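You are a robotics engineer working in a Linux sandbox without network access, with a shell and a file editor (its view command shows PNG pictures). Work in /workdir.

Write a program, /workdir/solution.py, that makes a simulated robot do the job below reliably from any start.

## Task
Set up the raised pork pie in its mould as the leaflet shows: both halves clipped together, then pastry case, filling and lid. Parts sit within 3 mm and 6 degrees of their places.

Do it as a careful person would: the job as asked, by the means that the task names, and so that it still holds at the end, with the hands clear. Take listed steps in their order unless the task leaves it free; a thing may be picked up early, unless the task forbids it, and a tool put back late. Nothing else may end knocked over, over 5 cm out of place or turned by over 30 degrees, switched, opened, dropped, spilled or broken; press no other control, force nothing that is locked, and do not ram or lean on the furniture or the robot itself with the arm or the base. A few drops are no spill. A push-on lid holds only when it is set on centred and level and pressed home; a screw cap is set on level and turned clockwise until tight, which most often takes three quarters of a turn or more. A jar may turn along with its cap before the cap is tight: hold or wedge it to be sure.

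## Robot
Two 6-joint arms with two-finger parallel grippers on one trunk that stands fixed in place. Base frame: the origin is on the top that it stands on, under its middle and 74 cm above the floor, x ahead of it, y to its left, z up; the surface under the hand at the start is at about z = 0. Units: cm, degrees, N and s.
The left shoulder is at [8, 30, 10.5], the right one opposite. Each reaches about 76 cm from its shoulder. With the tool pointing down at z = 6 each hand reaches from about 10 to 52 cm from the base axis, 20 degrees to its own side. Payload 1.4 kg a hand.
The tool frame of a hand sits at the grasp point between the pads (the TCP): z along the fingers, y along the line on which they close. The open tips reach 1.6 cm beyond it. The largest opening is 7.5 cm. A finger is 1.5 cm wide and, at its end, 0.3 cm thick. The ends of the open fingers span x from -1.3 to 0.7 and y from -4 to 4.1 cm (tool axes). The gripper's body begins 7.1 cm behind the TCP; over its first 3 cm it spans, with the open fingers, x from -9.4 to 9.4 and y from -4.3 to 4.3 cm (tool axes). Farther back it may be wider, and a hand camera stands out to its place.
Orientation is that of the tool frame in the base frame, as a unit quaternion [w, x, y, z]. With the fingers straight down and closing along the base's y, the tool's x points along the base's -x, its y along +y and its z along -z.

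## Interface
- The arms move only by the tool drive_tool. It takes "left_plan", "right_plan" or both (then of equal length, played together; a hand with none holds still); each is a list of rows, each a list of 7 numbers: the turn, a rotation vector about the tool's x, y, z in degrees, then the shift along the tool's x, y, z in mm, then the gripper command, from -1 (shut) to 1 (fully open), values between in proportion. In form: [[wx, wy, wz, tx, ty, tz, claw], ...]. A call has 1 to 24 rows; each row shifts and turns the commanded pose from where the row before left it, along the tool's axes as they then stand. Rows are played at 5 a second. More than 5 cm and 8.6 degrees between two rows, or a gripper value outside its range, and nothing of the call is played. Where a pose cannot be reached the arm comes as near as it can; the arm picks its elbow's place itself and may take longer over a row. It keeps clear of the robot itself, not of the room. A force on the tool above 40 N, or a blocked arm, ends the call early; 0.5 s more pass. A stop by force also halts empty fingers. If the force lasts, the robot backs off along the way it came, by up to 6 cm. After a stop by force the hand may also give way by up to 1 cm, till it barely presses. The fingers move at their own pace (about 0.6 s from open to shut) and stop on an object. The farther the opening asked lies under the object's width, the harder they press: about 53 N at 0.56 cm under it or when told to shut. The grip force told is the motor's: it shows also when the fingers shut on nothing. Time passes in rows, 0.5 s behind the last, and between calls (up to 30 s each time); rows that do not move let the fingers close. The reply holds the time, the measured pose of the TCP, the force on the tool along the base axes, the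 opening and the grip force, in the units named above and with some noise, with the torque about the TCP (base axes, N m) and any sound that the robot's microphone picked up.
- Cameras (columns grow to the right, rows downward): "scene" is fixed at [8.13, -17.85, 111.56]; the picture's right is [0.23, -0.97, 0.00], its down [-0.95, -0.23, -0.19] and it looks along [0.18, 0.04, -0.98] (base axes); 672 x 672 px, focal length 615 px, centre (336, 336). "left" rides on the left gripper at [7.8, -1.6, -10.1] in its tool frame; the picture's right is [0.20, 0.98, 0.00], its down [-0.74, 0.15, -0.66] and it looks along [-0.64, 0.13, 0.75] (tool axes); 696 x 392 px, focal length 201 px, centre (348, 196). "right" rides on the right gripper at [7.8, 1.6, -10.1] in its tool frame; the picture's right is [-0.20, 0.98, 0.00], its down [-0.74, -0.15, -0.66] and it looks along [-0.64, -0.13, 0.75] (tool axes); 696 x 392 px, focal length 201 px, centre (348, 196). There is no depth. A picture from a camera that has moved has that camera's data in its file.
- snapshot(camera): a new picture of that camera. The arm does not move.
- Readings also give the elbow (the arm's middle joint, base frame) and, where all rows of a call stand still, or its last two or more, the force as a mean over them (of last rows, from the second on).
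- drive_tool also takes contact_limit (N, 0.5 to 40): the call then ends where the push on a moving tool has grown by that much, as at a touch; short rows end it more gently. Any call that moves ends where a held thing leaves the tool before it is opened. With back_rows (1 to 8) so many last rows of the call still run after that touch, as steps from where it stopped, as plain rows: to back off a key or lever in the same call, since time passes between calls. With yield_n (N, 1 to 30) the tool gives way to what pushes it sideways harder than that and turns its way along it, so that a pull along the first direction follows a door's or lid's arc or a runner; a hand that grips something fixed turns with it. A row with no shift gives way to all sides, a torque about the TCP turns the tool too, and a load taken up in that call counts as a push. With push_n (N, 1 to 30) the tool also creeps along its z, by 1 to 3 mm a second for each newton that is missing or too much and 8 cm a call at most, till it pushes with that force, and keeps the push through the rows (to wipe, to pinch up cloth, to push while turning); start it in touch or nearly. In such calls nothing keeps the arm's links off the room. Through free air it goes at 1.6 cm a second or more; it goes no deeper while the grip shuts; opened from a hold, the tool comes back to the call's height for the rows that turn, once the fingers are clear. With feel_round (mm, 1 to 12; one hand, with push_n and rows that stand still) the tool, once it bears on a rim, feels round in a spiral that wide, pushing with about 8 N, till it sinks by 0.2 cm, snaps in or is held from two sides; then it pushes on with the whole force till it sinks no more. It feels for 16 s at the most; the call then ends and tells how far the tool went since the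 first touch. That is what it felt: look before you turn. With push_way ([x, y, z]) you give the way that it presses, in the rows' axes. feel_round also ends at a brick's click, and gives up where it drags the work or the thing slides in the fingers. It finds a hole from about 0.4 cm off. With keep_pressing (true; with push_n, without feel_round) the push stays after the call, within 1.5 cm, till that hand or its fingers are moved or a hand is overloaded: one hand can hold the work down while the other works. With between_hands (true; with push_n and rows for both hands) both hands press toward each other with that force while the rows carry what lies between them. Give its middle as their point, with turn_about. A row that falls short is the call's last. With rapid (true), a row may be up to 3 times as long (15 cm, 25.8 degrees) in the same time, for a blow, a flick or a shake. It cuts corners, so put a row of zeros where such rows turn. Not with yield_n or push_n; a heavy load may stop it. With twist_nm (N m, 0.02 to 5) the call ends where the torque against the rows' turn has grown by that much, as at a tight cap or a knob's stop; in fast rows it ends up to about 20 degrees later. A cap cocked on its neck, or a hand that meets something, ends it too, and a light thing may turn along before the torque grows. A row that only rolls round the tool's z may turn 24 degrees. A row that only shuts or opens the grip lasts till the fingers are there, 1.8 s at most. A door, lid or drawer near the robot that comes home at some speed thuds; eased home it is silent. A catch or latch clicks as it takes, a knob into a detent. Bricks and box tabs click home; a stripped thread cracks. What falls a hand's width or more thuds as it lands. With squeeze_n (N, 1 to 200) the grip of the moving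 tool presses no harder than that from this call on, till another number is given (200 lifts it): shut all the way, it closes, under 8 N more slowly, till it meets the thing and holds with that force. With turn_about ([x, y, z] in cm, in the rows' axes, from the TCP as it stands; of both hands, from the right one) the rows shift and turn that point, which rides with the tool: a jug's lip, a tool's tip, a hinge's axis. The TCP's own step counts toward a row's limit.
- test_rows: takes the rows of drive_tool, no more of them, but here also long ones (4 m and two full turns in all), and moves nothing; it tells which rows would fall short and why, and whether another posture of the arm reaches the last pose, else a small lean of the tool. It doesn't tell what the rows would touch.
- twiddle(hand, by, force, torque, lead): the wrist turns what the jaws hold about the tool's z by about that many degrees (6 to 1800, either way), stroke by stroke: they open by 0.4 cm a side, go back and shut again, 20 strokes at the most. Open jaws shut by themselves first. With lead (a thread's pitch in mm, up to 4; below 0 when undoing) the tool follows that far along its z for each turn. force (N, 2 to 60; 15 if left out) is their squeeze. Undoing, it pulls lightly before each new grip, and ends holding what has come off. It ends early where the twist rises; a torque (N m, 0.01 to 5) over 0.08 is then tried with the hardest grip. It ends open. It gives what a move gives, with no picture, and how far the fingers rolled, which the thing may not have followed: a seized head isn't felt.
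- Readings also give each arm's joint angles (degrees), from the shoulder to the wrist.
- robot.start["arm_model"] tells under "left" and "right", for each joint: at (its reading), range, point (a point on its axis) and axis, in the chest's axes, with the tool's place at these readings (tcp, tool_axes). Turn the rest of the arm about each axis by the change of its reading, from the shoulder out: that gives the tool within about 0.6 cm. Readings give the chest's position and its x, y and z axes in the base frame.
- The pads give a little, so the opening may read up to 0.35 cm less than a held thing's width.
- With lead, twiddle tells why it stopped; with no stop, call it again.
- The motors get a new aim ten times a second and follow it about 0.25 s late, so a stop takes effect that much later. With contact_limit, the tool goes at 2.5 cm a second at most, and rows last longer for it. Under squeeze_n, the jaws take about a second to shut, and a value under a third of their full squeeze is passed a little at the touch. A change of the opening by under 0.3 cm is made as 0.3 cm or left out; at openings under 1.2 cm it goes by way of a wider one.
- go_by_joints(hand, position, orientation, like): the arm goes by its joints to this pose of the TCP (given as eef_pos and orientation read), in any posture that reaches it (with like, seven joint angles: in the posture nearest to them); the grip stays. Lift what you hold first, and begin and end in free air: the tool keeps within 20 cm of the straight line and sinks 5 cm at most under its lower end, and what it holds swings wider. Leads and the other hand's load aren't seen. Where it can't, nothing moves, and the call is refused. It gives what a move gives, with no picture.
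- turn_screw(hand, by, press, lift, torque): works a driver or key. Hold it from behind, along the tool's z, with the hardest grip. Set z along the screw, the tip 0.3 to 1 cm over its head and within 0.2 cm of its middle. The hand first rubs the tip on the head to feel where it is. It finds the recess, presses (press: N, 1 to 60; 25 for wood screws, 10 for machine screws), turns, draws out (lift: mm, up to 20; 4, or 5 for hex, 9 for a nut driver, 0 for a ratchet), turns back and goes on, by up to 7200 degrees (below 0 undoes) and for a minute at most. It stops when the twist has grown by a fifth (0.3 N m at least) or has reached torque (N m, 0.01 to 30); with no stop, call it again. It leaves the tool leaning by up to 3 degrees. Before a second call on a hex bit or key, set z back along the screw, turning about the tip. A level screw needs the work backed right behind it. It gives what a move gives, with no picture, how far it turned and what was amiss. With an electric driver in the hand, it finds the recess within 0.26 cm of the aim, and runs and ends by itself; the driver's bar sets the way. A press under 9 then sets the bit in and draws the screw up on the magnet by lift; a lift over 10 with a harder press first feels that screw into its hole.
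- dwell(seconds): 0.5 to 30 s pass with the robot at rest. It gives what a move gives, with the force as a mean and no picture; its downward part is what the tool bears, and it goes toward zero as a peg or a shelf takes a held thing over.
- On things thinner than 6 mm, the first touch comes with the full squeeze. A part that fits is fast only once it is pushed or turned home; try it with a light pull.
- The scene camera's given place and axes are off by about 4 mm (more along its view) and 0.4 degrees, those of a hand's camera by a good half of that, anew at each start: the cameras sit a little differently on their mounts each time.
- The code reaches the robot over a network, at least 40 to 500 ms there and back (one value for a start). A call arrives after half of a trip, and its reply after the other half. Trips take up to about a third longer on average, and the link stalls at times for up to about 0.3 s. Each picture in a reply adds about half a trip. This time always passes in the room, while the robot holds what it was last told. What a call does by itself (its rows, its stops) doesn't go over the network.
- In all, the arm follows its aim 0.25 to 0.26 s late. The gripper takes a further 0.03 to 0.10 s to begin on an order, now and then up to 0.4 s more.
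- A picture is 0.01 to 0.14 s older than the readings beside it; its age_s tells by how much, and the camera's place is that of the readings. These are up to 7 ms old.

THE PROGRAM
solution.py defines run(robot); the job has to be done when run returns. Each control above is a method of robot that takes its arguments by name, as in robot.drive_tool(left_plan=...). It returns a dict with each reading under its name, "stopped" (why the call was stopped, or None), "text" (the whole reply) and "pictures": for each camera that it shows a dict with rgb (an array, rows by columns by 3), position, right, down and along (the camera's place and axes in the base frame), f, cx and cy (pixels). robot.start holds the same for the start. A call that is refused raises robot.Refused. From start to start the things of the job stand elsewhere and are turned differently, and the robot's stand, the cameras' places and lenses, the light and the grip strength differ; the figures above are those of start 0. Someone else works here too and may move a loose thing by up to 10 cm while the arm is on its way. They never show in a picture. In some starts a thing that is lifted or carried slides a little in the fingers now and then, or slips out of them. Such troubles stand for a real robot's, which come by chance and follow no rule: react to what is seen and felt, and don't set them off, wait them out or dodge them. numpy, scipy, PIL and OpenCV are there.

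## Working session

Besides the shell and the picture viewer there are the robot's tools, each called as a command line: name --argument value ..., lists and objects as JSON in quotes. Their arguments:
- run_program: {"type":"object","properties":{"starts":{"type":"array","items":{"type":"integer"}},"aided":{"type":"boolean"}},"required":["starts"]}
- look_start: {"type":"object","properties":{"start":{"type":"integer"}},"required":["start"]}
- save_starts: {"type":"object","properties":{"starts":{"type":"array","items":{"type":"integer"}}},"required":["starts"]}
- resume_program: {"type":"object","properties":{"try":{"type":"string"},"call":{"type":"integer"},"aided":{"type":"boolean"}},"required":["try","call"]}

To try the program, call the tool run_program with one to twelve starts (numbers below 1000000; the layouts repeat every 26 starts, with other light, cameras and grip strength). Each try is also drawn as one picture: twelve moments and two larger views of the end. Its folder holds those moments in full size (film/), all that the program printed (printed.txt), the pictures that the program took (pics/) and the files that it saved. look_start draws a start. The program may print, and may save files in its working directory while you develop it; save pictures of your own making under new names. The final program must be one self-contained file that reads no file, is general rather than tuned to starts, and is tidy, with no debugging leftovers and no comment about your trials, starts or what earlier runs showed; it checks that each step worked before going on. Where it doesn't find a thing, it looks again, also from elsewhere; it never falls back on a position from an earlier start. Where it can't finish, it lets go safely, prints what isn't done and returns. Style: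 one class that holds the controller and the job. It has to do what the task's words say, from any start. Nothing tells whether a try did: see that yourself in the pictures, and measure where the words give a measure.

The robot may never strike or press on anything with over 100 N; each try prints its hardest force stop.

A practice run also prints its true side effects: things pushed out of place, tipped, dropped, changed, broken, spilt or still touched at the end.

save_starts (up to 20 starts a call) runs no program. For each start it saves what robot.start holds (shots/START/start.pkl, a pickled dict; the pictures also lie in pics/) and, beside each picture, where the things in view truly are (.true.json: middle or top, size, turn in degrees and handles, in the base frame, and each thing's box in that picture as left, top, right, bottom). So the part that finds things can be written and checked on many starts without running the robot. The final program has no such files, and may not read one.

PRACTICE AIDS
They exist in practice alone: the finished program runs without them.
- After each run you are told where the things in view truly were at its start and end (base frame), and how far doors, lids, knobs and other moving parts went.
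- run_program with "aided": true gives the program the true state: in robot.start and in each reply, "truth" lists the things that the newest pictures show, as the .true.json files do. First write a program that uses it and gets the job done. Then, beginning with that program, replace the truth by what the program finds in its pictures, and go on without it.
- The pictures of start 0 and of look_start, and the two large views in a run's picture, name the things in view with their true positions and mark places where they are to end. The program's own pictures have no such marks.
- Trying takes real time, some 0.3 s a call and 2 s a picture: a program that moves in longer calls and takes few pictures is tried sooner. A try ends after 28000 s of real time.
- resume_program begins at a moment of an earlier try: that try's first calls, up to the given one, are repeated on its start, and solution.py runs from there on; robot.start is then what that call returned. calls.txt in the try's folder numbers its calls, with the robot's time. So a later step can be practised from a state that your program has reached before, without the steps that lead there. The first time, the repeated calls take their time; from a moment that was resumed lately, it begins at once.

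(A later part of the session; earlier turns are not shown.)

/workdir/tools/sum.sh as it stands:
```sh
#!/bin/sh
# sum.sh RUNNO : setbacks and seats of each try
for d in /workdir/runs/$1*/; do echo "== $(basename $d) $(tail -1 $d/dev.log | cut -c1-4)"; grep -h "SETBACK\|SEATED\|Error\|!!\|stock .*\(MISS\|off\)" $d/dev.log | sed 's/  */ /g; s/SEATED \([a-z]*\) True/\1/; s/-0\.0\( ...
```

```bash
cd /workdir; tools/sum.sh 022; cat tools/log.sh; SKIP='nudge|glide' W=190 tools/log.sh 022_start24 0 165
```

```text
== 022_start0 262 
 33 half .10 .2 [.06 -.09 .30|-.1 -.1 179.8] T (-.1 -.1 0 0/0)
 64 half .02 .2 [-.01 .02 .30|0 0 .2] T (0 0 0 0/0) (-.1 -.1 0 0/0)
 96 clip .07 2.1 [6.08 .01 .30|.1 0 -2.1] T (-.2 -.1 0 -1/0)
134 clip .21 .4 [-6.03 -.17 .30|-.1 -.1 179.6] T (-.2 0 0 0/0) (0 -.2 0 0/0)
168 case .05 1.6 [-.01 -.04 .70|.1 0 1.6] T (0 0 0 2/0)
191 !! right hand out of reach, approached as far as the arm can: row 17 (row 17: joint 4 at its end (1 is at the shoulder); short by .3 cm and 1.0 degrees)
195 stock filling off (([-1.09, .16, -.05]), -2.7317583473826517, (0, 0))
225 filling .10 .8 [-.08 -.06 1.20|.1 .1 -179.2] T (0 -.1 0 1/0)
259 lid .05 1.0 [-.05 -.01 5.60|.1 0 1.0] TRUE hal(0 0 0 1/0) hal(0 -.1 0 0/0) cli(-.2 0 0 0/0) cli(0 -.2 0 0/0) cas(0 -.1 0 2/0) fil(0 -.1 0 1/0) lid(-.1 .1 .1 1/0)
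== 022_start24 165 
 34 half .17 1.4 [-.08 -.16 .30|.1 .1 -178.6] T (0 -.1 0 1/0)
 88 stock half off (([.11, .5 , . ]), 1.6082285395889357, (0, 180))
 91 SETBACK the mould half is not where it was
 95 stock half off (([-.21, -.3 , -. ]), -1.8886982788734485, (0, 180))
122 SEATED half False .43 2.2 [-.34 -.11 .30|.1 -.1 2.2] T (-.1 .1 0 3/180) (0 -.2 0 2/0)
122 SETBACK the mould half is .4 cm and 2 degrees off its place
126 stock half off (([-.21, .33, . ]), -1.105123708430483, (0, 180))
149 SETBACK the mould half is not in the fingers
154 stock half off (([15.71, 7.57, -1.8 ]), 26.187649314709105, (0, 180))
157 SETBACK the mould half is not where it was
161 stock half off (([-9.78, 23.29, -1.25]), .27679615855996076, (90, 0))
161 SETBACK the mould half cannot be reached
162 stock half off (([-9.78, 23.29, -1.25]), .27679615855996076, (90, 0))
162 SETBACK the mould half cannot be reached
163 stock half off (([-9.78, 23.29, -1.25]), .27679615855996076, (90, 0))
163 SETBACK the mould half cannot be reached
164 stock half off (([-9.78, 23.29, -1.25]), .27679615855996076, (90, 0))
164 SETBACK the mould half cannot be reached
165 stock half off (([-9.78, 23.29, -1.25]), .27679615855996076, (90, 0))
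== 022_start8 208 
 7 stock filling off (([-.25, .16, .07]), 16.41612917879371, (23, 23))
 41 half .02 .2 [.01 .01 .30|.1 0 -.2] T (.1 0 0 -1/0)
 44 stock filling off (([-.25, .16, .07]), 16.41612917879371, (23, 23))
 76 half .04 .3 [-.03 .00 .30|0 -.2 179.7] T (-.1 -.1 0 0/0)
 79 stock filling off (([-.25, .16, .07]), 16.41612917879371, (23, 22))
122 clip .23 .9 [-5.93 -.05 .30|0 -.2 179.1] T (-1.3 0 0 -1/0)
125 stock filling off (([-.25, .16, .07]), 16.41612917879371, (23, 22))
158 clip .15 2.4 [6.08 -.13 .30|.1 0 -2.4] T (-1.3 0 0 -1/0) (-.2 -.1 0 -1/0)
161 stock filling off (([-.25, .16, .07]), 16.41612917879371, (23, 22))
189 case .10 4.7 [.08 .06 .70|0 .2 -175.3] T (.1 0 0 5/0)
192 stock filling off (([-.25, .16, .07]), 16.41612917879371, (23, 22))
195 SETBACK the pork filling cannot be reached
199 stock filling off (([-.06, .04, -.65]), -7.531674905905902, (180, 22))
199 SETBACK the pork filling cannot be reached
200 stock filling off (([-.06, .04, -.65]), -7.531674905905902, (180, 22))
200 SETBACK the pork filling cannot be reached
201 stock filling off (([-.06, .04, -.65]), -7.531674905905902, (180, 22))
201 SETBACK the pork filling cannot be reached
202 stock filling off (([-.06, .04, -.65]), -7.531674905905902, (180, 22))
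202 SETBACK the pork filling cannot be reached
203 stock filling off (([-.06, .04, -.65]), -7.531674905905902, (180, 22))
203 SETBACK the pork filling cannot be reached
204 stock filling off (([-.06, .04, -.65]), -7.531674905905902, (180, 22))
204 SETBACK the pork filling cannot be reached
205 stock filling off (([-.06, .04, -.65]), -7.531674905905902, (180, 22))
205 SETBACK the pork filling cannot be reached
206 stock filling off (([-.06, .04, -.65]), -7.531674905905902, (180, 22))
206 SETBACK the pork filling cannot be reached
207 stock filling off (([-.06, .04, -.65]), -7.531674905905902, (180, 22))
207 SETBACK the pork filling cannot be reached
208 stock filling off (([-.06, .04, -.65]), -7.531674905905902, (180, 22))
#!/bin/sh
# log.sh run from to : compact log
awk -v a=${2:-0} -v b=${3:-99999} '$1>=a && $1<=b' runs/$1*/dev.log | grep -v "${SKIP:-glide\|nudge}" | sed 's/look \([rl]\) fix/\1/; s/ brd//; s/  */ /g; s/-0\.0\([] |)]\)/0\1/g; s/0\.0\([] |)]\)/0\1/g;s/\([^0-9]\)0\./\1./g' | cut -c1-${W:-200}
 3 glide r 3 [ 1. -57. 16.] miss [-.01 .02 -.07]
 5 glide l 3 [ 1. 57. 16.] miss [-.13 -.02 -.05]
 7 stock
 7 take half right 2.5 [.68 3.20 4.58|15.7 0 179.3] [ 25. 30. 79. 66. -9. -65.]
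 9 glide r 3 [ 43. -14. 12.] miss [ .02 -.1 -.23]
 10 r 1.65 .77
 10 inspect half .38 [-18.89 5.92 1.50|0 0 -.7] e(-.1 -.1 0 -1 0/0)
 10 take half right 2.4 [.68 3.20 4.58|15.7 0 179.3] [ 25. 30. 80. 66. -9. -64.]
 11 glide r 1 [ 43. -14. 9.] miss [-.05 .06 -.41]
 12 r .27 .77 half .37/.9[-18.90 5.96 -1.2] e(-.1 -.1 0 -1 0/0)
 13 glide r 1 [ 43. -14. 6.] miss [-.03 -.05 .04]
 14 r .06 .75 half .34/.8[-18.92 6.06 -2.1] e(0 -.1 0 -2 0/0)
 15 nudge J4 -.31(+.31) J5 .25(-.04) J6 .00(+.37)
 16 nudge J3 .00(+.26) J4 -.45(-.54)
 17 r .03 .77 half .36/.8[-18.97 6.07 -2.2] e(0 -.1 0 -2 0/0)
 18 fingers 0 -> .27 53.0 N
 19 glide r 1 [ 43. -14. 9.] miss [-.07 -.05 -.35]
 20 r .08 .78 held .29 at [-18.95 6.11 2.56|.2 -.1 -1.6] e(-.1 -.2 0 -0 0/2) Fz-1.0
 23 glide r 1 [ 30. -32. 13.] miss [-.05 .06 .29]
 24 r 1.35 .85 held .34 at [-.61 .22 6.36|.5 -1.4 179.4] e(0 .2 -.1 -2 1/3) Fz.2 base .67/.8[.02 .00 0]
 25 glide r 1 [ 30. -32. 7.] miss [-.07 -.02 -.02]
 26 r .14 .86 held .34 at [-.00 -.64 .95|-.1 -.7 -179.4] e(0 .2 0 -1 1/1) Fz-.5 base .55/.7[.01 .00 .1]
 27 nudge J1 .00(+.19) J2 2.18(-.72)
 28 nudge J2 -.48(-.16) J5 .00(+.22)
 29 nudge J4 -1.47(+.22) J5 -.55(+.12) J6 .54(+.04)
 30 r .03 .86 held .33 at [.07 -.05 .58|-.1 .3 -180] e(0 .2 0 -1 0/1) Fz-.3 base .62/.7[-.01 -.01 .1]
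 31 nudge J2 .74(-.57)
 32 fingers 1.47 -> 1.46 .1 N
 33 glide r 1 [ 31. -32. 11.] miss [-.01 .05 .11]
 34 r .10 .85 base .66/.7[.00 .01 0] half .45/.9[-.08 -.16 -178.6] e(-.1 0 0 0 0/0)
 34 SEATED half True .17 1.4 [-.08 -.16 .30|.1 .1 -178.6] TRUE hal(0 -.1 0 1/0)
 36 glide r 3 [ 1. -57. 16.] miss [-.27 .06 .07]
 37 stock
 37 take half left .9 [-.44 3.98 2.60|-89.8 -7.9 7.9] aside [-58. 23. 93. 56. 17. 66.]
 40 glide l 3 [25. -3. 11.] miss [ .11 .1 -.14]
 41 l .55 .73
 41 inspect half .70 [-26.92 -7.02 .85|84.4 -33.6 -21.0] e(0 -.1 0 -0 90/90)
 41 take half left .9 [-.44 3.98 2.60|-89.8 -7.9 7.9] aside [-58. 23. 93. 56. 17. 66.]
 42 glide l 1 [25. -3. 8.] miss [-.07 -.02 -.34]
 43 l .08 .71 half .65/1.0[-26.94 -7.10 -35.2] e(-.1 -.1 0 -0 90/90)
 44 glide l 1 [25. -3. 5.] miss [. .04 .26]
 45 l .12 .74 half .70/1.0[-26.98 -7.11 -35.2] e(-.1 0 0 -0 91/90)
 46 nudge J2 .33(-.01) J3 .00(+.24) J4 .00(-.44)
 47 l .05 .73 half .69/1.0[-26.99 -7.12 -35.2] e(-.1 0 0 -0 91/90)
 48 fingers 0 -> 5.13 52.2 N
 49 glide l 1 [25. -3. 8.] miss [ .01 .07 -.52]
 50 l .04 .71 held .65 at [-27.09 -7.14 1.84|84.5 -32.6 -21.9] e(-.1 0 0 -0 90/89) Fz-1.0
 53 glide l 3 [39. -8. 8.] miss [-.16 .22 -.09]
 54 l .16 .58 held .66 at [-22.80 6.19 2.60|17.5 23.3 106.6] e(0 0 .1 -1 25/26) Fz-2.0
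 55 glide l 1 [39. -8. 6.] miss [-.02 .16 -.27]
 56 l .13 .60 held .64 at [-22.78 6.58 .57|16.5 23.9 108.2] e(-.1 0 0 0 25/25) Fz.4
 57 nudge J2 .50(+.02) J4 .00(-.41)
 58 fingers 5.9 -> 5.92 0 N
 59 glide l 1 [38. -5. 7.] miss [ .41 -.08 .36]
 60 glide l 1 [38. -5. 11.] miss [-.01 -. -. ]
 63 glide l 3 [ 1. 57. 16.] miss [.27 .15 .18]
 64 stock
 64 take half right 1.0 [.44 3.98 2.60|10.7 122.0 122.0] aside [26. 29. 84. 58. 1. 6.]
 66 glide r 3 [ 41. -12. 11.] miss [ .05 -.03 -.12]
 67 r .64 .78
 67 inspect half .37 [-18.28 9.10 1.50|77.5 -54.5 -54.5] e(.5 .4 -.1 -1 90/90)
 67 take half right 1.0 [.44 3.98 2.60|10.7 122.0 122.0] aside [27. 30. 81. 59. 1. 7.]
 68 glide r 1 [ 42. -12. 8.] miss [-. .04 -.02]
 69 r .74 .82 half .61/1.0[-18.11 8.77 -70] e(.2 .3 -.1 -1 90/90)
 70 glide r 1 [ 41. -12. 5.] miss [ .08 -.07 .03]
 71 r .12 .82 half .55/1.0[-18.11 8.78 -69.9] e(.2 .3 -.1 -1 90/90)
 72 nudge J2 .21(-.11) J6 1.28(-.14)
 73 r .07 .82 half .58/1.0[-18.10 8.78 -69.8] e(.2 .2 -.1 -1 90/90)
 74 fingers 0 -> 5.13 52.8 N
 75 glide r 1 [ 42. -12. 8.] miss [-.02 -.09 -.23]
 76 r .14 .85 held .58 at [-18.01 8.60 2.68|77.3 -54.7 -53.8] e(0 .3 0 0 90/90) Fz-1.6
 78 glide r 1 [40. -9. 8.] miss [ .18 -.12 -.01]
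 79 r .43 .84 held .54 at [-25.76 5.83 2.65|19.6 -19.0 -88.5] e(.1 .2 -.2 0 25/155) Fz-.5
 80 glide r 1 [40. -9. 6.] miss [ .15 -.06 -.39]
 81 r .11 .89 held .54 at [-25.58 6.14 .55|19.1 -19.7 -88.9] e(.2 .3 -.2 -1 25/155) Fz-.5
 82 nudge J2 .63(+.11)
 83 fingers 5.9 -> 5.92 .4 N
 84 glide r 1 [ 39. -13. 7.] miss [-.02 -.03 -.33]
 85 glide r 1 [ 39. -13. 10.] miss [ .15 -.01 -.03]
 87 glide r 3 [ 1. -57. 16.] miss [.01 .13 .1 ]
 88 stock half off (array([.11, .5 , . ]), 1.6082285395889357, (0, 180))
 88 take half right 2.2 [.68 3.20 4.58|15.7 0 179.3] [30. 27. 85. 60. 5. 30.]
 90 glide r 3 [ 39. -10. 12.] miss [-.13 .05 -.06]
 91 r .64 .84
 91 SETBACK the mould half is not where it was
 92 glide r 1 [ 39. -11. 16.] miss [-.07 -.02 .3 ]
 94 glide r 2 [ 1. -57. 16.] miss [-.08 .02 -.08]
 95 stock half off (array([-.21, -.3 , -. ]), -1.8886982788734485, (0, 180))
 95 take half right 2.0 [.68 3.20 4.58|15.7 0 179.3] [ 32. 7. 111. 54. 5. 32.]
 97 glide r 3 [ 31. -14. 12.] miss [-.07 .22 -.04]
 98 r .45 .82
 98 inspect half .38 [-22.03 -2.35 1.50|0 0 -89.1] e(0 0 0 -0 0/180)
 98 take half right 2.0 [.68 3.20 4.58|15.7 0 179.3] [ 32. 8. 110. 54. 5. 30.]
 99 glide r 1 [ 31. -14. 9.] miss [-.12 .34 .08]
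100 r .10 .83 half .37/.9[-22.10 -2.33 -89.3] e(0 .1 0 -0 0/180)
101 glide r 1 [ 31. -13. 6.] miss [-.15 .14 -.13]
102 r .06 .86 half .36/.8[-22.14 -2.38 -89.2] e(-.1 .1 0 -0 0/180)
103 r .00 .86 half .34/.8[-22.15 -2.37 -89.1] e(0 .1 0 -0 0/180)
104 fingers 0 -> .27 53.3 N
105 glide r 1 [ 31. -13. 9.] miss [-.12 -.03 -.48]
106 r .08 .83 held .36 at [-22.11 -2.65 2.46|-1.0 -.3 -88.2] e(0 0 .1 -0 1/179) Fz-1.3
109 glide r 3 [ 38. -33. 13.] miss [-.04 -.03 -.28]
110 r .87 .85 held .34 at [-.73 1.03 6.81|-.3 .3 .9] e(-.2 0 .3 -0 1/176) Fz-1.4 base .71/.4[.02 -.06 -.1] half .48/.9[-.08 -.16 -178.6]
111 glide r 1 [ 38. -33. 7.] miss [ . -.04 .17]
112 r .13 .88 held .32 at [-.17 .64 .40|2.1 .4 .5] e(-.1 .2 -.2 -0 2/177) Fz.6 SLID[.09 -.03 .51|-.3 0 -.5] base .66/.5[.01 -.11 .1] half .44/1.0[-.09 -.16 -178.5]
113 nudge J2 -.82(-.42) J3 .00(+.48) J4 .33(-.30)
114 r .06 .87 held .32 at [-.17 .62 .80|2.9 .2 .4] e(-.1 .2 -.2 -0 3/176) Fz-.3 base .63/.5[-.05 -.15 .2] half .46/1.0[-.09 -.16 -178.2]
115 nudge J2 1.68(-.69)
116 nudge J2 -.41(-.33) J6 .00(-.17)
117 nudge J4 1.63(-.31) J5 .20(-.39) J6 -.83(-.13)
118 r .10 .87 held .36 at [-.04 -.15 1.28|.7 .6 2.6] e(-.2 .1 .4 1 1/177) Fz-1.4 SLID[-.11 -.03 -.59|-.8 0 -.6] base .67/.5[-.09 -.12 -.1] half .28/.8[-.10 -.16 -178.1]
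119 nudge J2 2.08(-1.11) J3 .00(-.18) J4 .00(-.20) J5 .00(-.53)
120 fingers 1.44 -> 1.46 .1 N
121 glide r 1 [ 37. -33. 11.] miss [.04 . .04]
122 r .12 .85 base .66/.5[-.03 -.05 -.3] half .35/.9[-.37 -.16 1.9] e(-.2 .3 0 -1 0/180)
122 SEATED half False .43 2.2 [-.34 -.11 .30|.1 -.1 2.2] TRUE hal(-.1 .1 0 3/180) hal(0 -.2 0 2/0)
122 SETBACK the mould half is .4 cm and 2 degrees off its place
123 glide r 1 [ 37. -33. 15.] miss [-.01 -.08 -.07]
125 glide r 2 [ 1. -57. 16.] miss [-.36 .21 -.05]
126 stock half off (array([-.21, .33, . ]), -1.105123708430483, (0, 180))
126 take half right 2.3 [-.68 3.20 4.58|0 -10 0] [ -5. 10. 107. 62. 10. 83.]
128 glide r 3 [ 37. -31. 12.] miss [-.01 .05 -.1 ]
129 r .45 .82
129 inspect half .34 [-.24 -.29 2.52|-4.1 -2.9 1.3] e(-.2 .3 .6 -2 5/180)
129 take half right 2.7 [-.68 3.20 4.58|0 -10 0] [ -3. 14. 101. 68. 13. 85.]
130 glide r 1 [ 37. -31. 10.] miss [-.03 .15 .16]
131 r .15 .77 half .32/.8[-.32 -.16 .8] e(-.1 .4 .6 -2 4/180)
132 glide r 1 [ 37. -31. 7.] miss [ .02 -.09 .13]
133 r .04 .86 half .35/.9[-.35 -.04 .7] e(0 .4 .6 -2 3/180)
134 r .02 .85 half .35/.9[-.34 .02 1.0] e(.1 .4 .6 -2 3/180)
135 fingers 0 -> .27 53.3 N
136 glide r 1 [ 38. -31. 10.] miss [ .02 -.03 -.22]
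137 r .07 .82 held .30 at [-.24 .21 2.82|-3.7 -1.8 1.3] e(0 .2 -.5 3 4/176) Fz-.8 SLID[.22 -.03 .95|.4 .1 -.4]
138 glide r 3 [ 38. -32. 14.] miss [-.06 -.18 -.58]
139 r .23 .83 held .23 at [-.18 .53 6.65|-1.2 -.6 1.9] e(.1 .2 .1 3 1/178) Fz-1.7 SLID[-.12 .01 -.57|0 0 0] base .66/.6[.10 -.16 -1.0] half .30/.5[-.09 -.16 -178.2]
140 glide r 1 [ 38. -32. 7.] miss [ .05 -.18 -.26]
141 r .05 .84 held .20 at [.11 .51 .08|.6 -.3 .6] e(.1 .2 -.4 3 1/179) Fz-.2 SLID[.10 .00 .50|.1 0 .2] base .64/.7[.08 -.10 -.8] half .25/.8[-.09 -.16 -178.2]
142 glide r 1 [ 38. -32. 8.] miss [-.06 . .01]
143 r .11 .84 held .21 at [.09 .50 1.10|.9 -.3 .9] e(.1 .4 -.1 3 1/179) Fz-1.5 SLID[-.06 -.01 -.31|-.2 0 -.2] base .65/.7[-.04 -.09 -.7] half .27/.8[-.08 -.17 -178.6]
144 nudge J2 .49(-.34) J3 .00(+.20) J4 -.28(-.12) J5 -.41(-.19) J6 .00(-.16)
145 r .09 .84 held .20 at [-.11 .58 .73|.9 .4 .8] e(.2 .3 -.3 3 1/179) Fz-.5 SLID[.05 .01 .26|.1 0 .5] base .61/.7[-.06 -.06 -.9] half .27/.8[-.07 -.17 -178.8]
146 nudge J1 .00(+.21) J2 -.23(-.28) J4 .00(-.20) J5 .00(+.20)
147 r .02 .85 held .22 at [-.05 .63 1.25|1.2 .2 1.1] e(.2 .5 -.1 3 1/179) Fz-1.2 SLID[-.06 -.01 -.31|0 0 -.4] base .64/.7[-.14 -.05 -.8] half .28/.8[-.07 -.17 -179.0]
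148 nudge J1 .00(-.22) J2 .82(+.16) J5 .00(-.15) J6 .00(-.19)
149 r .00 .85 base .64/.7[-.14 -.05 -.8] half .28/.8[-.07 -.17 -179.0] e(.4 .1 0 3 0/0)
149 SETBACK the mould half is not in the fingers
150 fingers 1.47 -> 1.46 0 N
151 glide r 1 [ 38. -32. 12.] miss [ .12 -.04 .04]
153 glide r 3 [ 1. -57. 16.] miss [-.42 .11 -.06]
154 stock half off (array([15.71, 7.57, -1.8 ]), 26.187649314709105, (0, 180))
154 take half right 5.2 [2.23 2.84 4.58|14.5 -1.8 165.2] [ 7. 40. 68. 72. 10. 87.]
156 glide r 3 [ 50. -23. 11.] miss [ .07 -.04 .43]
157 r .52 .59
157 SETBACK the mould half is not where it was
158 glide r 1 [ 50. -23. 15.] miss [ .09 -.08 -.74]
160 glide r 2 [ 1. -57. 16.] miss [-.38 .11 .3 ]
161 stock half off (array([-9.78, 23.29, -1.25]), .27679615855996076, (90, 0))
161 SETBACK the mould half cannot be reached
162 stock half off (array([-9.78, 23.29, -1.25]), .27679615855996076, (90, 0))
162 SETBACK the mould half cannot be reached
163 stock half off (array([-9.78, 23.29, -1.25]), .27679615855996076, (90, 0))
163 SETBACK the mould half cannot be reached
164 stock half off (array([-9.78, 23.29, -1.25]), .27679615855996076, (90, 0))
164 SETBACK the mould half cannot be reached
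165 stock half off (array([-9.78, 23.29, -1.25]), .27679615855996076, (90, 0))
```

View /workdir/runs/022_start0/film.png

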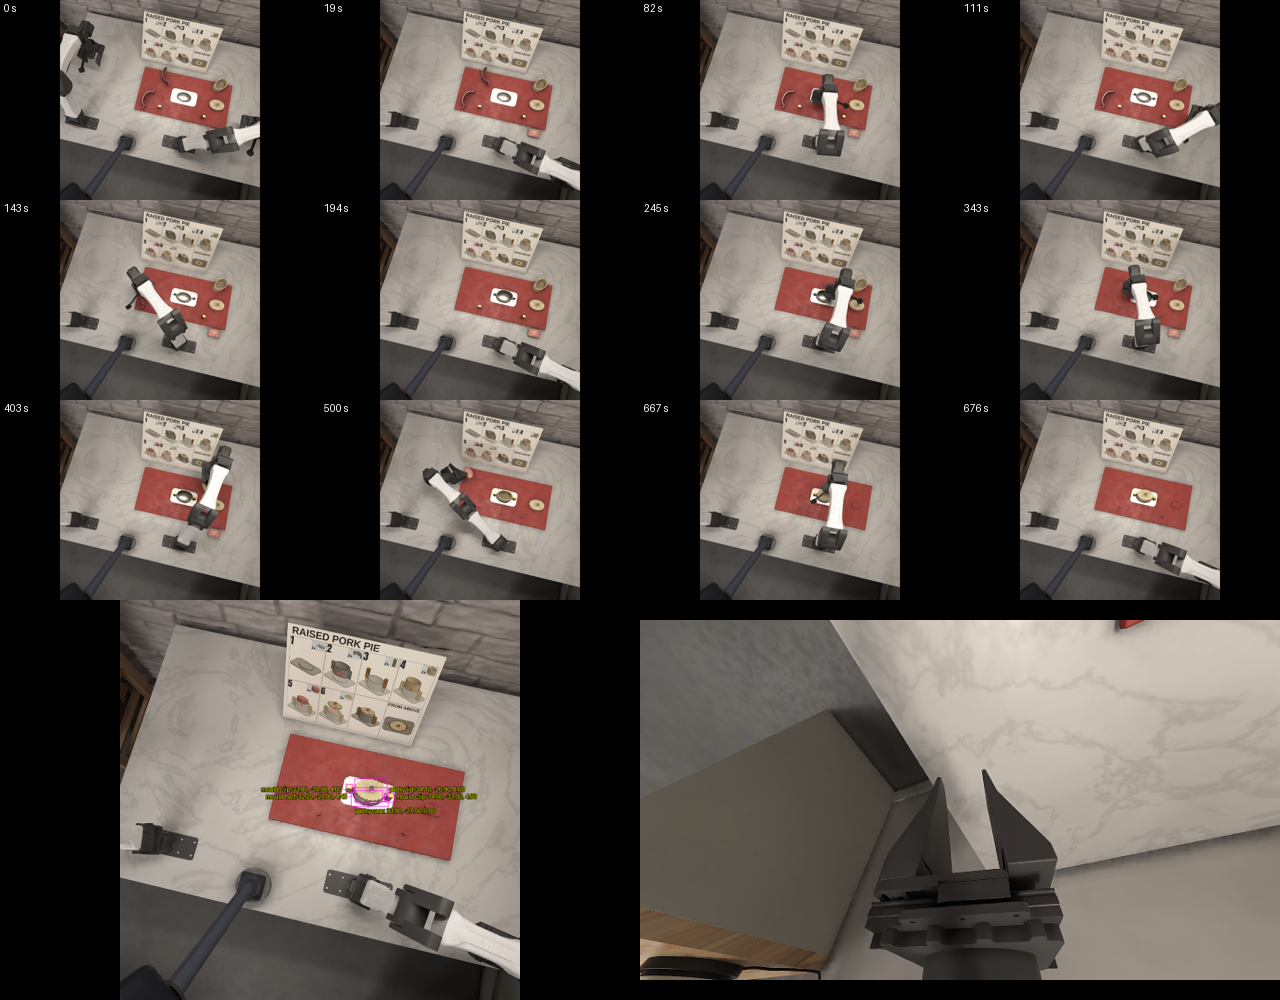

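```bash
cd /workdir; cat tools/zoom.py tools/sum.sh; python3 - <<'E'
import cv2,numpy as np
ims=[cv2.imread(f'/workdir/runs/022_start24/ov/{s:03d}.jpg')[100:620,380:1010] for s in (110,112,118,122)]
cv2.imwrite('/tmp/m.png',np.vstack([np.hstack(ims[:2]),np.hstack(ims[2:])]))
E
```

```text
import sys,numpy as np,cv2
from PIL import Image,ImageDraw
# out cols width gamma file:x0,y0,x1,y1 ...
out=sys.argv[1];cols=int(sys.argv[2]);W=int(sys.argv[3]);g=float(sys.argv[4]);cs=[]
for it in sys.argv[5:]:
    f,b=it.split(':');b=[int(x) for x in b.split(',')]
    im=Image.open(f).convert('RGB').crop(b);im=Image.fromarray((255*(np.asarray(im)/255.)**g).astype(np.uint8));s=W/im.width
    c=im.resize((W,int(im.height*s)),Image.BICUBIC);ImageDraw.Draw(c).text((5,5),f.split('/')[-1],fill=(255,255,0),font_size=16);cs.append(c)
H=max(c.height for c in cs);S=Image.new('RGB',(W*cols,H*((len(cs)+cols-1)//cols)))
for i,c in enumerate(cs): S.paste(c,((i%cols)*W,(i//cols)*H))
S.save(out)
#!/bin/sh
# sum.sh RUNNO : setbacks and seats of each try
for d in /workdir/runs/$1*/; do echo "== $(basename $d) $(tail -1 $d/dev.log | cut -c1-4)"; grep -h "SETBACK\|SEATED\|Error\|!!\|stock .*\(MISS\|off\)" $d/dev.log | sed 's/  */ /g; s/SEATED \([a-z]*\) True/\1/; s/-0\.0\([] |)]\)/0\1/g; s/0\.0\([] |)]\)/0\1/g;s/\([^0-9]\)0\./\1./g; s/a move was stopped: stopped in//; s/; the commanded pose.*//;s/array//g' | awk '{ if ($0 ~ /TRUE/ && $2!="lid") { n=substr($2,1,3); if ($2=="SEATED") n=substr($3,1,3); split($0,a,"TRUE"); s=""; r=a[2]; while (match(r, n "\\([^)]*\\)")) { s=s " " substr(r,RSTART+3,RLENGTH-3); r=substr(r,RSTART+RLENGTH)}; print a[1] "T" s } else print }' | cut -c1-${W:-220}; done
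```

View /tmp/m.png

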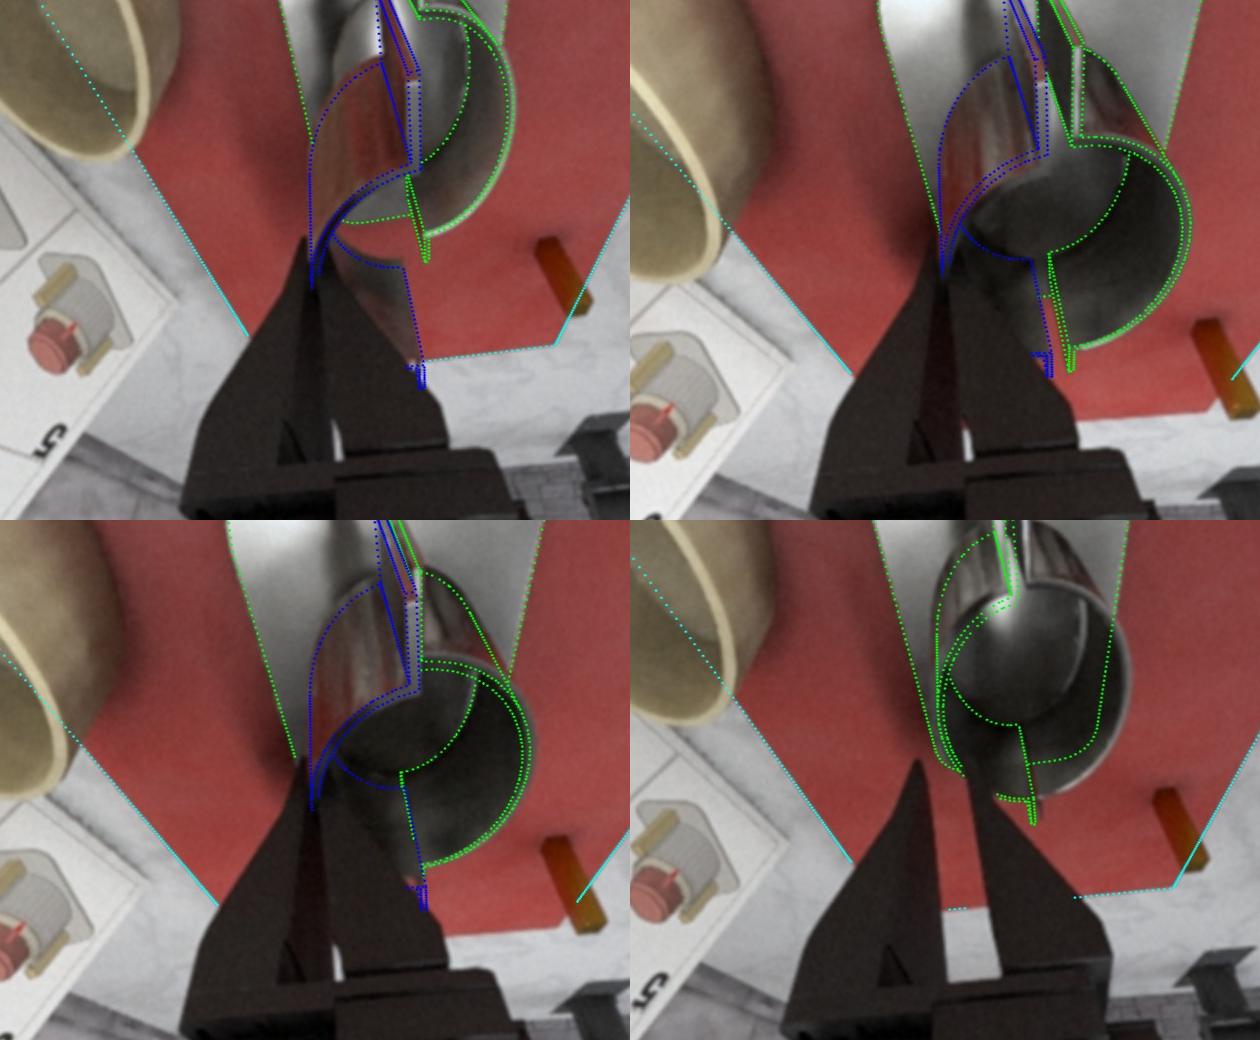

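```bash
cd /workdir; W=210 tools/log.sh 022_start8 79 199
```

```text
 79 stock filling off (array([-.25, .16, .07]), 16.41612917879371, (23, 22))
 79 take clip right 3.6 [.78 -.00 5.30|0 0 180] [ 36. -6. 123. 63. . -55.]
 82 r 2.00 .85
 82 inspect clip .53 [-13.09 -9.41 1.50|0 0 -3.6] e(.1 .1 0 -4 0/0)
 82 take clip right 3.6 [.78 -.00 5.30|0 0 180] [ 35. -5. 123. 63. -. -51.]
 84 r .23 .86 clip .54/1.0[-13.07 -9.41 -2.5] e(.1 .1 0 -2 0/0)
 86 r .09 .87 clip .56/1.0[-13.05 -9.39 -1.9] e(.1 .1 0 -2 0/0)
 87 r .02 .86 clip .56/1.0[-13.05 -9.38 -1.8] e(.1 0 0 -2 0/0)
 88 fingers 0 -> 1.13 55.8 N
 90 r .07 .87 held .59 at [-13.31 -9.34 2.58|-.1 .4 -2.7] e(.1 .2 -.3 1 0/2) Fz0 SLID[.00 -.00 .25|0 0 0]
 95 r .68 .86 held .61 at [-6.79 .40 7.32|1.1 -1.5 179.1] e(-.4 -1.4 -.3 0 1/1) Fz-.4 base .22/.7[-.02 .09 .4] half .24/.6[-.00 .02 -.7] half .28/.2[-.03 .01 179.5]
 97 r .07 .87 held .60 at [-6.56 .03 6.05|1.0 -1.4 179.6] e(-.4 -1.5 -.3 -0 1/1) Fz.4 base .19/.7[-.02 .09 .4] half .24/.5[-.00 .02 -.7] half .25/.2[-.03 .01 179.7]
100 r .05 .88 held .62 at [-6.43 .22 6.02|.9 -1.7 179.2] e(-.4 -1.6 -.3 1 1/1) Fz-.4 base .20/.7[-.02 .09 .4] half .24/.6[-.00 .02 -.7] half .28/.2[-.03 .01 179.6]
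102 r .15 .86 held .57 at [-6.26 .09 4.79|.1 1.7 178.7] e(-.5 -1.6 -.2 0 1/3) Fz-1.3 base .19/.7[-.02 .09 .4] half .22/.5[-.00 .02 -.7] half .27/.2[-.02 .02 179.4]
104 r .07 .87 held .66 at [-6.09 -.03 3.35|.1 1.3 179.1] e(-.4 -1.6 -.3 0 1/3) Fz-.3 base .18/.7[-.02 .09 .4] half .23/.5[-.00 .02 -.7] half .24/.1[-.02 .02 179.4]
106 r .08 .86 held .59 at [-6.19 .14 1.75|.2 .3 179.1] e(-.3 -1.5 -.2 0 0/2) Fz-.5 base .19/.7[-.02 .09 .4] half .22/.3[-.00 .02 -.7] half .19/.0[-.02 .02 179.4]
108 r .11 .85 held .62 at [-6.07 .22 .48|.1 -.3 179.1] e(-.2 -1.6 -.2 1 0/2) Fz-2.5 base .19/.7[-.02 .09 .4] half .15/.1[-.00 .02 -.7] half .29/.0[-.02 .02 179.4]
112 r .06 .85 held .60 at [-6.01 -.17 .39|.3 -.6 -179.3] e(-.3 -1.6 -.2 0 1/2) Fz-.4 base .18/.7[-.02 .09 .4] half .22/.2[-.00 .02 -.7] half .25/.0[-.02 .02 179.4]
116 r .02 .86 held .59 at [-6.08 -.23 .53|0 -.1 -177.4] e(-.3 -1.5 -.3 -0 0/2) Fz.3 base .18/.7[-.02 .09 .4] half .07/.1[-.00 .02 -.7] half .30/.0[-.02 .02 179.4]
118 r .04 .86 held .64 at [-5.97 -.05 .53|0 .4 179.4] e(-.3 -1.6 -.3 1 0/2) Fz-.7 base .18/.7[-.02 .09 .4] half .24/.2[-.00 .02 -.7] half .53/.0[-.02 .02 179.4]
120 fingers 2.4 -> 2.46 .1 N
122 r .13 .86 base .16/.6[-.02 .09 .4] clip .61/1.0[-5.94 .00 179.5] e(-.1 -1.6 0 0 0/0)
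122 SEATED clip True .23 .9 [-5.93 -.05 .30|0 -.2 179.1] TRUE hal(-.1 -.1 0 -1/0) cli(-1.3 0 0 -1/0)
125 stock filling off (array([-.25, .16, .07]), 16.41612917879371, (23, 22))
125 take clip right 2.8 [-.61 .00 5.38|0 -10 0] [-41. -4. 121. 57. 7. 47.]
128 r 3.00 .87
128 inspect clip .52 [13.02 -9.49 1.50|0 0 -.9] e(0 0 0 -1 0/0)
128 take clip right 2.8 [-.61 .00 5.38|0 -10 0] [-41. -4. 121. 57. 8. 50.]
130 r .30 .87 clip .48/1.0[13.03 -9.47 -1.0] e(0 0 0 -1 0/0)
132 r .14 .86 clip .51/1.0[13.01 -9.48 -1.1] e(0 0 0 -1 0/0)
133 r .01 .86 clip .50/1.0[13.00 -9.49 -1.3] e(0 0 0 -1 0/0)
134 fingers 0 -> 1.13 56.2 N
136 r .09 .87 held .47 at [12.96 -9.62 1.95|-.2 -.1 -1.5] e(.1 -.1 0 -0 0/0) Fz-1.0 SLID[.17 -.00 .98|.1 0 .1]
139 r 1.20 .91 held .53 at [7.39 -.31 7.42|-.3 -.4 -1.0] e(0 .1 -.1 0 1/0) Fz-1.1 base .54/.4[-.07 .07 .3] half .33/.5[-.01 .03 -.5] half .65/.4[-.01 .00 179.7]
141 r .13 .91 held .56 at [6.52 .01 5.98|.8 -.6 -.5] e(.1 .1 0 -1 1/1) Fz-1.2 base .49/.4[-.06 .07 0] half .29/.5[-.01 .03 -.3] half .68/.5[-.00 -.02 179.9]
143 r .03 .90 held .53 at [6.47 .08 6.00|1.2 -.5 -.3] e(0 0 0 -0 1/1) Fz-.6 base .48/.4[-.03 .07 -.1] half .28/.5[-.01 .04 -.1] half .69/.5[.00 -.03 -180]
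145 r .13 .91 held .49 at [6.43 -.01 5.11|-.5 0 -.4] e(0 0 0 -0 1/0) Fz-.5 base .44/.4[-.03 .06 0] half .30/.5[-.01 .03 -.1] half .71/.5[.01 -.04 -179.7]
147 r .06 .91 held .55 at [6.17 .11 3.34|0 -.1 .2] e(.1 .1 -.1 0 0/0) Fz.4 base .40/.3[-.03 .05 -.2] half .33/.5[.00 .03 .1] half .67/.5[.00 -.04 -179.4]
149 r .05 .91 held .52 at [6.16 .11 2.05|.5 -.1 -.4] e(-.1 .1 0 -0 0/0) Fz.8 base .37/.3[-.02 .01 .4] half .32/.5[-.00 .03 .1] half .67/.5[-.00 -.03 -179.1]
151 r .05 .90 held .52 at [6.17 .04 .40|-.1 0 .6] e(0 .1 0 -0 0/0) Fz-.5 base .32/.2[-.03 .01 .3] half .32/.5[.01 .03 .4] half .69/.5[-.02 -.03 -178.7]
154 r .01 .91 held .49 at [6.08 .00 .49|.2 0 -1.5] e(0 .1 0 -0 0/0) Fz-.2 base .34/.2[-.06 .02 0] half .30/.5[.01 .04 .7] half .67/.5[-.02 -.04 -178.2]
156 fingers 2.4 -> 2.46 0 N
158 r .12 .90 base .44/.4[-.06 .04 -.1] clip .45/.5[6.02 -.10 -2.5] e(-.1 0 0 -2 0/0)
158 SEATED clip True .15 2.4 [6.08 -.13 .30|.1 0 -2.4] TRUE hal(0 -.1 0 1/0) cli(-1.3 0 0 -1/0) cli(-.2 -.1 0 -1/0)
161 stock filling off (array([-.25, .16, .07]), 16.41612917879371, (23, 22))
161 take case right 3.5 [.52 -.00 5.78|15.7 0 179.3] [ 5. 29. 79. 63. 4. 23.]
164 r .88 .86
164 inspect case .48 [-7.25 11.57 1.50|0 0 -111.8] e(.2 .5 0 -4 0/0)
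164 take case right 3.6 [.52 -.00 5.78|15.7 0 179.3] [ 6. 30. 78. 64. 5. 27.]
166 r .22 .90 case .51/1.0[-7.29 11.53 -112.5] e(.1 .5 0 -5 0/0)
168 r .14 .91 case .49/1.0[-7.33 11.48 -112.8] e(.1 .5 0 -5 0/0)
170 r .05 .91 case .49/1.0[-7.29 11.47 -112.8] e(.1 .5 0 -5 0/0)
171 fingers 0 -> 5.3 4.4 N
173 r .07 .90 held .46 at [-7.41 11.47 3.03|-.4 .4 -112.2] e(-.1 .6 .1 -5 0/0) Fz-.2
176 r .94 .88 held .46 at [-.51 -.28 6.26|-1.9 -.2 -178.3] e(0 .2 .3 -4 1/1) Fz-1.3 base .47/.6[-.01 .04 0] half .20/.4[.01 .04 .7] half .62/.2[-.02 -.03 -178.3]
178 r .09 .87 held .45 at [-.11 .07 6.09|-.3 1.6 -179.0] e(0 .1 .3 -5 1/1) Fz.1 base .47/.6[-.01 .03 .1] half .24/.4[.01 .04 .7] half .60/.3[-.01 -.04 -178.4]
180 r .07 .88 held .47 at [.07 .09 6.08|.3 1.5 -179.1] e(0 .1 .3 -5 1/1) Fz-.9 base .45/.5[-.01 .06 .2] half .25/.4[.01 .04 .7] half .63/.3[-.00 -.03 -178.5]
182 r .13 .88 held .40 at [-.06 .02 5.22|-.2 -1.6 -179.2] e(.1 .3 .3 -5 1/3) Fz-.5 base .46/.5[-.00 .07 .1] half .21/.4[.01 .04 .7] half .63/.3[.01 -.02 -178.7]
184 r .08 .87 held .48 at [.12 .07 3.22|5.4 -.4 -178.7] e(.1 .1 .3 -4 3/4) Fz-.1 SLID[.05 -.05 .02|0 -4.0 -.2] base .43/.6[.02 .08 .2] half .26/.4[.01 .04 .7] half .60/.3[.01 -.02 -178.8]
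186 r .10 .91 held .46 at [-.06 .16 1.64|.8 .2 -178.8] e(.1 .1 .3 -3 1/1) Fz-.7 base .39/.6[.12 .09 .3] half .31/.3[.00 .05 .6] half .55/.3[.02 -.02 -179.0]
187 fingers 7.2 -> 7.18 0 N
189 r .12 .87 base .46/.7[.04 .08 0] case .64/.8[.12 .14 -175.3] e(0 0 0 -0 0/0)
189 SEATED case True .10 4.7 [.08 .06 .70|0 .2 -175.3] TRUE hal(.1 -.1 0 1/0) cli(-1.3 0 0 -1/0) cli(0 -.1 0 -1/0) cas(.1 0 0 5/0)
192 stock filling off (array([-.25, .16, .07]), 16.41612917879371, (23, 22))
192 take filling right 14.4 [-.79 .12 4.25|-6.9 20 1.2] [-53. 35. 79. 76. 7. -96.]
195 r 1.53 .68
195 inspect filling .49 [30.46 -10.06 4.10|110.2 142.3 0] e(-.1 0 -.6 -8 180/22)
195 SETBACK the pork filling cannot be reached
199 stock filling off (array([-.06, .04, -.65]), -7.531674905905902, (180, 22))
199 SETBACK the pork filling cannot be reached
```

```bash
cd /workdir; python3 - <<'E'
import cv2,numpy as np
ims=[cv2.resize(cv2.imread(f'/workdir/runs/022_start8/ov/{s:03d}.jpg'),None,fx=.8,fy=.8,interpolation=cv2.INTER_AREA) for s in (95,195)]
cv2.imwrite('/tmp/m.png',np.vstack(ims))
E
cat dev/t_hold.py; cat dev/t_insp.py
```

```text
import sys,pickle
from dbg import *
exec(open('t_scale.py').read().split('for d in')[0])
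KK={n.split()[1]:k for n,k in K.items()}
for d in sys.argv[1:]:
    st,calls=pickle.load(open(d+'/calls.pkl','rb'));S=pickle.load(open(d+'/states.pkl','rb'));m=PieMaker(Fake(st));print('==',d)
    eps=[]
    for i,s in enumerate(S):
        if s['held']:
            if not S[i-1]['held']:eps.append([])
            eps[-1].append(s)
    for ep in eps:
        k=KK[ep[0]['held'][0]];h=Record(part=Record(kind=k),sunk=False,bumped=False,width=ep[0]['width']);h.mesh=squashed(k.mesh,ep[0]['grasp'][1,:3],(h.width+.08)/k.width if k.squeeze<10 else 1)
        h.grasp=h.hold=g=ep[0]['grasp'];line=f"{ep[0]['call']} {k.name[-4:]}:";bad=n=0;last=np.zeros(3)
        for s in ep[:14]:
            if s['held'][1][2,3]<6 and s is not ep[0] and k is not HALF:break
            r=calls[s['call']-1][2];v=view_of(r['pictures'][s['side']],m.gains[s['side']]);v.pose=s['cam'];h.pose=s['tool']
            v.riders=[(mesh,inv(v.pose)@h.pose@at) for mesh,at in m.hand_covers(h)]
            m.standing=lambda:[Record(kind=KK[n],pose=p) for n,p,_ in s['parts']]
            m.check_hold(h,v);keep=h.hold,h.grasp;c=apply(h.hold,k.mesh.middle)-apply(g,k.mesh.middle);cur=np.r_[c[[0,2]],rotvec(h.hold@inv(g))[1]/12]
            if norm(cur-last)>.1:line+=' %d(%.2f %.2f %.0f)'%(s['call'],*cur[:2],cur[2]*12);last=cur
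            for dz in (.35,.9,1.4):
                sl=inv(h.pose)@shift(z=dz)@h.pose;h.hold,h.grasp=sl@keep[0],sl@keep[1]
                try:m.check_hold(h,v);e=apart(h.hold,keep[0])[0]
                except Setback:e=9;h.part=Record(kind=k)
                n+=1;bad+=e>.15;line+=' [%d %.1f:%.1f]'%(s['call'],dz,e) if e>.15 else ''
            h.hold,h.grasp=keep
        print(line,'| s%.2f missed %d/%d'%(h.support,bad,n))
# t_insp run call kind : replays inspect on a saved look
import pickle,sys
from dbg import *
import pie
run,k,name=sys.argv[1],int(sys.argv[2]),sys.argv[3]
start,calls=pickle.load(open(f'../runs/{run}/calls.pkl','rb'));s={s['call']:s for s in pickle.load(open(f'../runs/{run}/states.pkl','rb'))}[k]
class F:pass
r=F();r.start=start;m=PieMaker(r);hand=[h for h in m.hands if h.side==s['side']][0];m.board=s['board']
todo=list(s['parts'])
for p in [m.base]+m.parts:
    e=next((e for e in todo if e[0]==p.kind.name.split()[1]),None)
    if e:p.pose,p.placed=e[1:];todo=[x for x in todo if x is not e]
part=[p for p in m.parts if not p.placed and name in p.kind.name][0]
v=view_of(calls[k-1][2]['pictures'][s['side']],m.gains[s['side']]);v.pose=s['cam'];hand.width=s['width'];mount=inv(s['tool'])@s['cam']
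v.riders=[(a,inv(mount)@b) for a,b in m.hand_covers(hand)];v.covers=[];m.look=lambda h:v
p0=part.pose;T=calls[k-1][2].get('truth')
if T:print('before',vs_truth(m,part,T))
try:f=m.inspect(hand,part);print(f.rating,f.support,f.shown,T and vs_truth(m,part,T))
except Setback as e:print(e)
Image.fromarray(draw(v,[(part.kind.mesh,p0,(0,0,255))]+([(part.kind.mesh,part.pose)] if part.pose is not None else []),2)).save('../pics/a.png')
```

View /tmp/m.png

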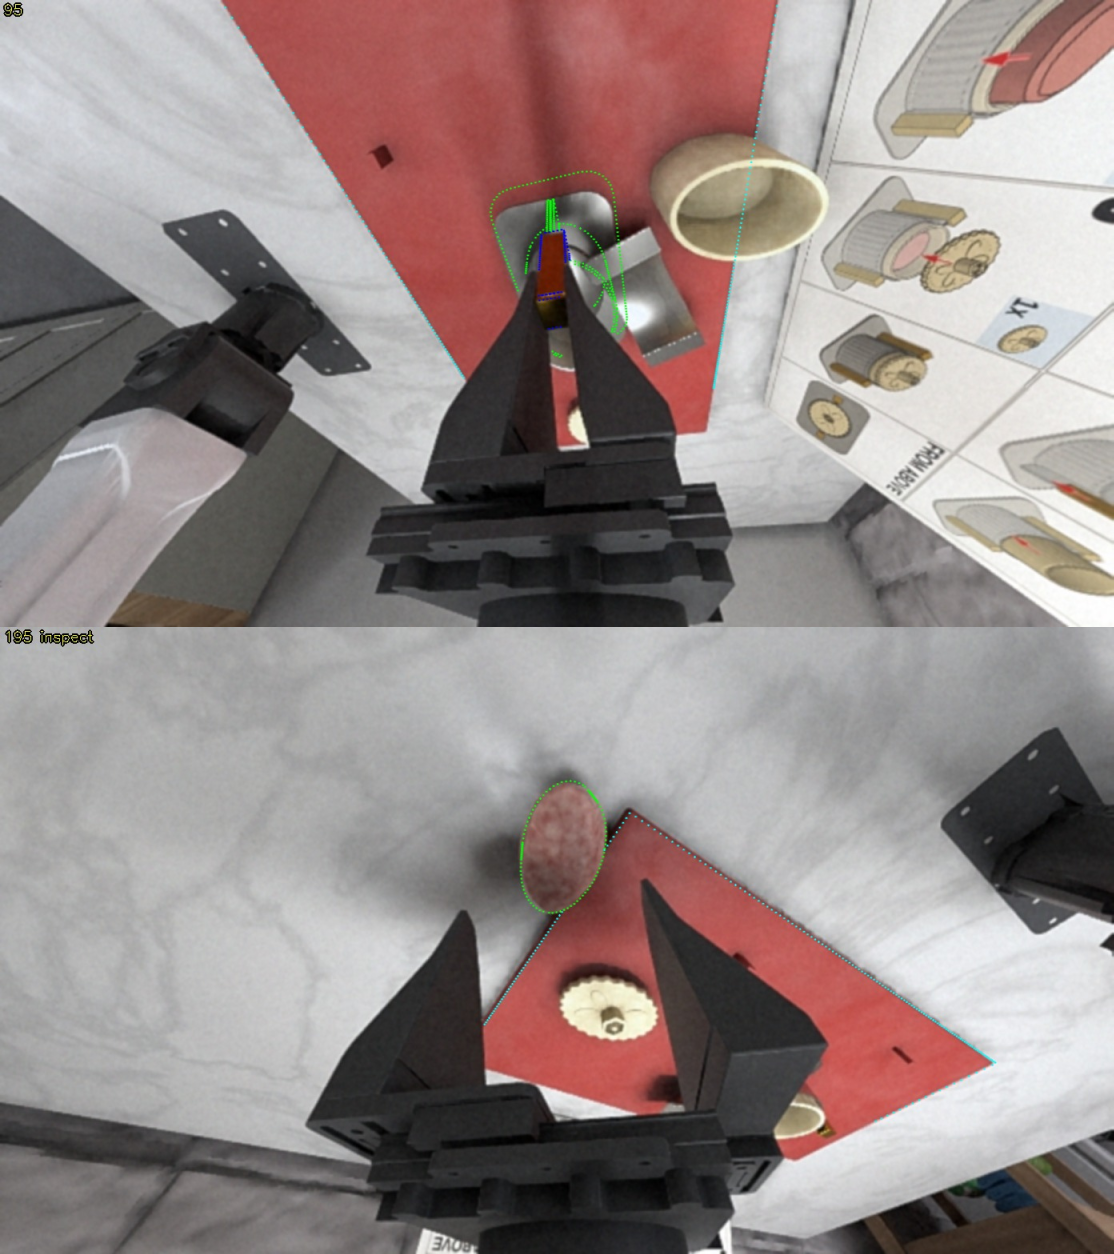

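```bash
cd /workdir; W=210 SKIP=xxx tools/log.sh 022_start8 62 82; python3 - <<'E'
import cv2,numpy as np
d='/workdir/runs/022_start8/ov/'
a=cv2.imread(d+'076.jpg')[50:650,350:1050];b=cv2.imread(d+'079.jpg')[400:1000,450:1150]
cv2.imwrite('/tmp/m.png',np.hstack([a,b]))
E
```

```text
 62 nudge J4 -.45(+.38)
 63 nudge J1 .00(-.16) J4 -.37(-.12) J5 -.39(-.01)
 64 r .11 .85 held .34 at [-.04 -.64 .80|.3 -2.0 -179.9] e(0 -.1 .1 -1 1/4) Fz1.5 base .48/.5[.10 .03 0] half .16/1.0[-.00 .02 -.7]
 65 nudge J1 .00(+.34) J2 1.82(-1.17) J3 .00(-.50) J4 .00(+.44) J5 .00(+.18)
 66 nudge J1 .00(-.27) J2 -.46(-.28) J3 .00(+.59) J4 .00(-.68)
 67 nudge J4 -1.32(+.39) J5 -.20(+.10) J6 .61(-.14)
 68 r .08 .84 held .34 at [.24 -.15 .77|-.5 .8 179.2] e(0 -.1 .1 -2 1/4) Fz2.0 base .51/.5[.00 .04 .3] half .19/.9[-.00 .02 -.7]
 69 nudge J4 -.80(+.73) J5 -.75(+.73) J6 -.39(+.08)
 70 r .03 .84 held .33 at [.20 -.12 .78|-.5 .7 179.7] e(0 -.1 .1 -1 1/4) Fz1.2 base .52/.5[-.02 .05 .1] half .20/.8[-.00 .02 -.7]
 71 nudge J4 -.86(+.88) J5 -.70(+.70) J6 .17(-.22)
 72 r .03 .85 held .34 at [.20 -.10 .78|.5 -.5 -180] e(0 0 .1 -1 1/4) Fz1.9 base .55/.5[-.04 .04 -.2] half .19/.8[-.00 .02 -.7]
 73 nudge J2 .23(-.13) J5 .00(-.16)
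 74 fingers 1.43 -> 1.44 0 N
 75 glide r 1 [ 32. -32. 11.] miss [ .16 . -.08]
 76 r .17 .88 base .56/.5[-.02 .09 .4] half .59/1.0[-.05 .09 -179.9] e(0 -.1 0 0 0/0)
 76 SEATED half True .04 .3 [-.03 .00 .30|0 -.2 179.7] TRUE hal(-.1 -.1 0 0/0)
 78 glide r 3 [ 1. -57. 17.] miss [ .09 -.24 -.01]
 79 stock filling off (array([-.25, .16, .07]), 16.41612917879371, (23, 22))
 79 take clip right 3.6 [.78 -.00 5.30|0 0 180] [ 36. -6. 123. 63. . -55.]
 81 glide r 1 [ 25. -21. 13.] miss [-.23 .1 -.14]
 82 r 2.00 .85
 82 inspect clip .53 [-13.09 -9.41 1.50|0 0 -3.6] e(.1 .1 0 -4 0/0)
 82 take clip right 3.6 [.78 -.00 5.30|0 0 180] [ 35. -5. 123. 63. -. -51.]
```

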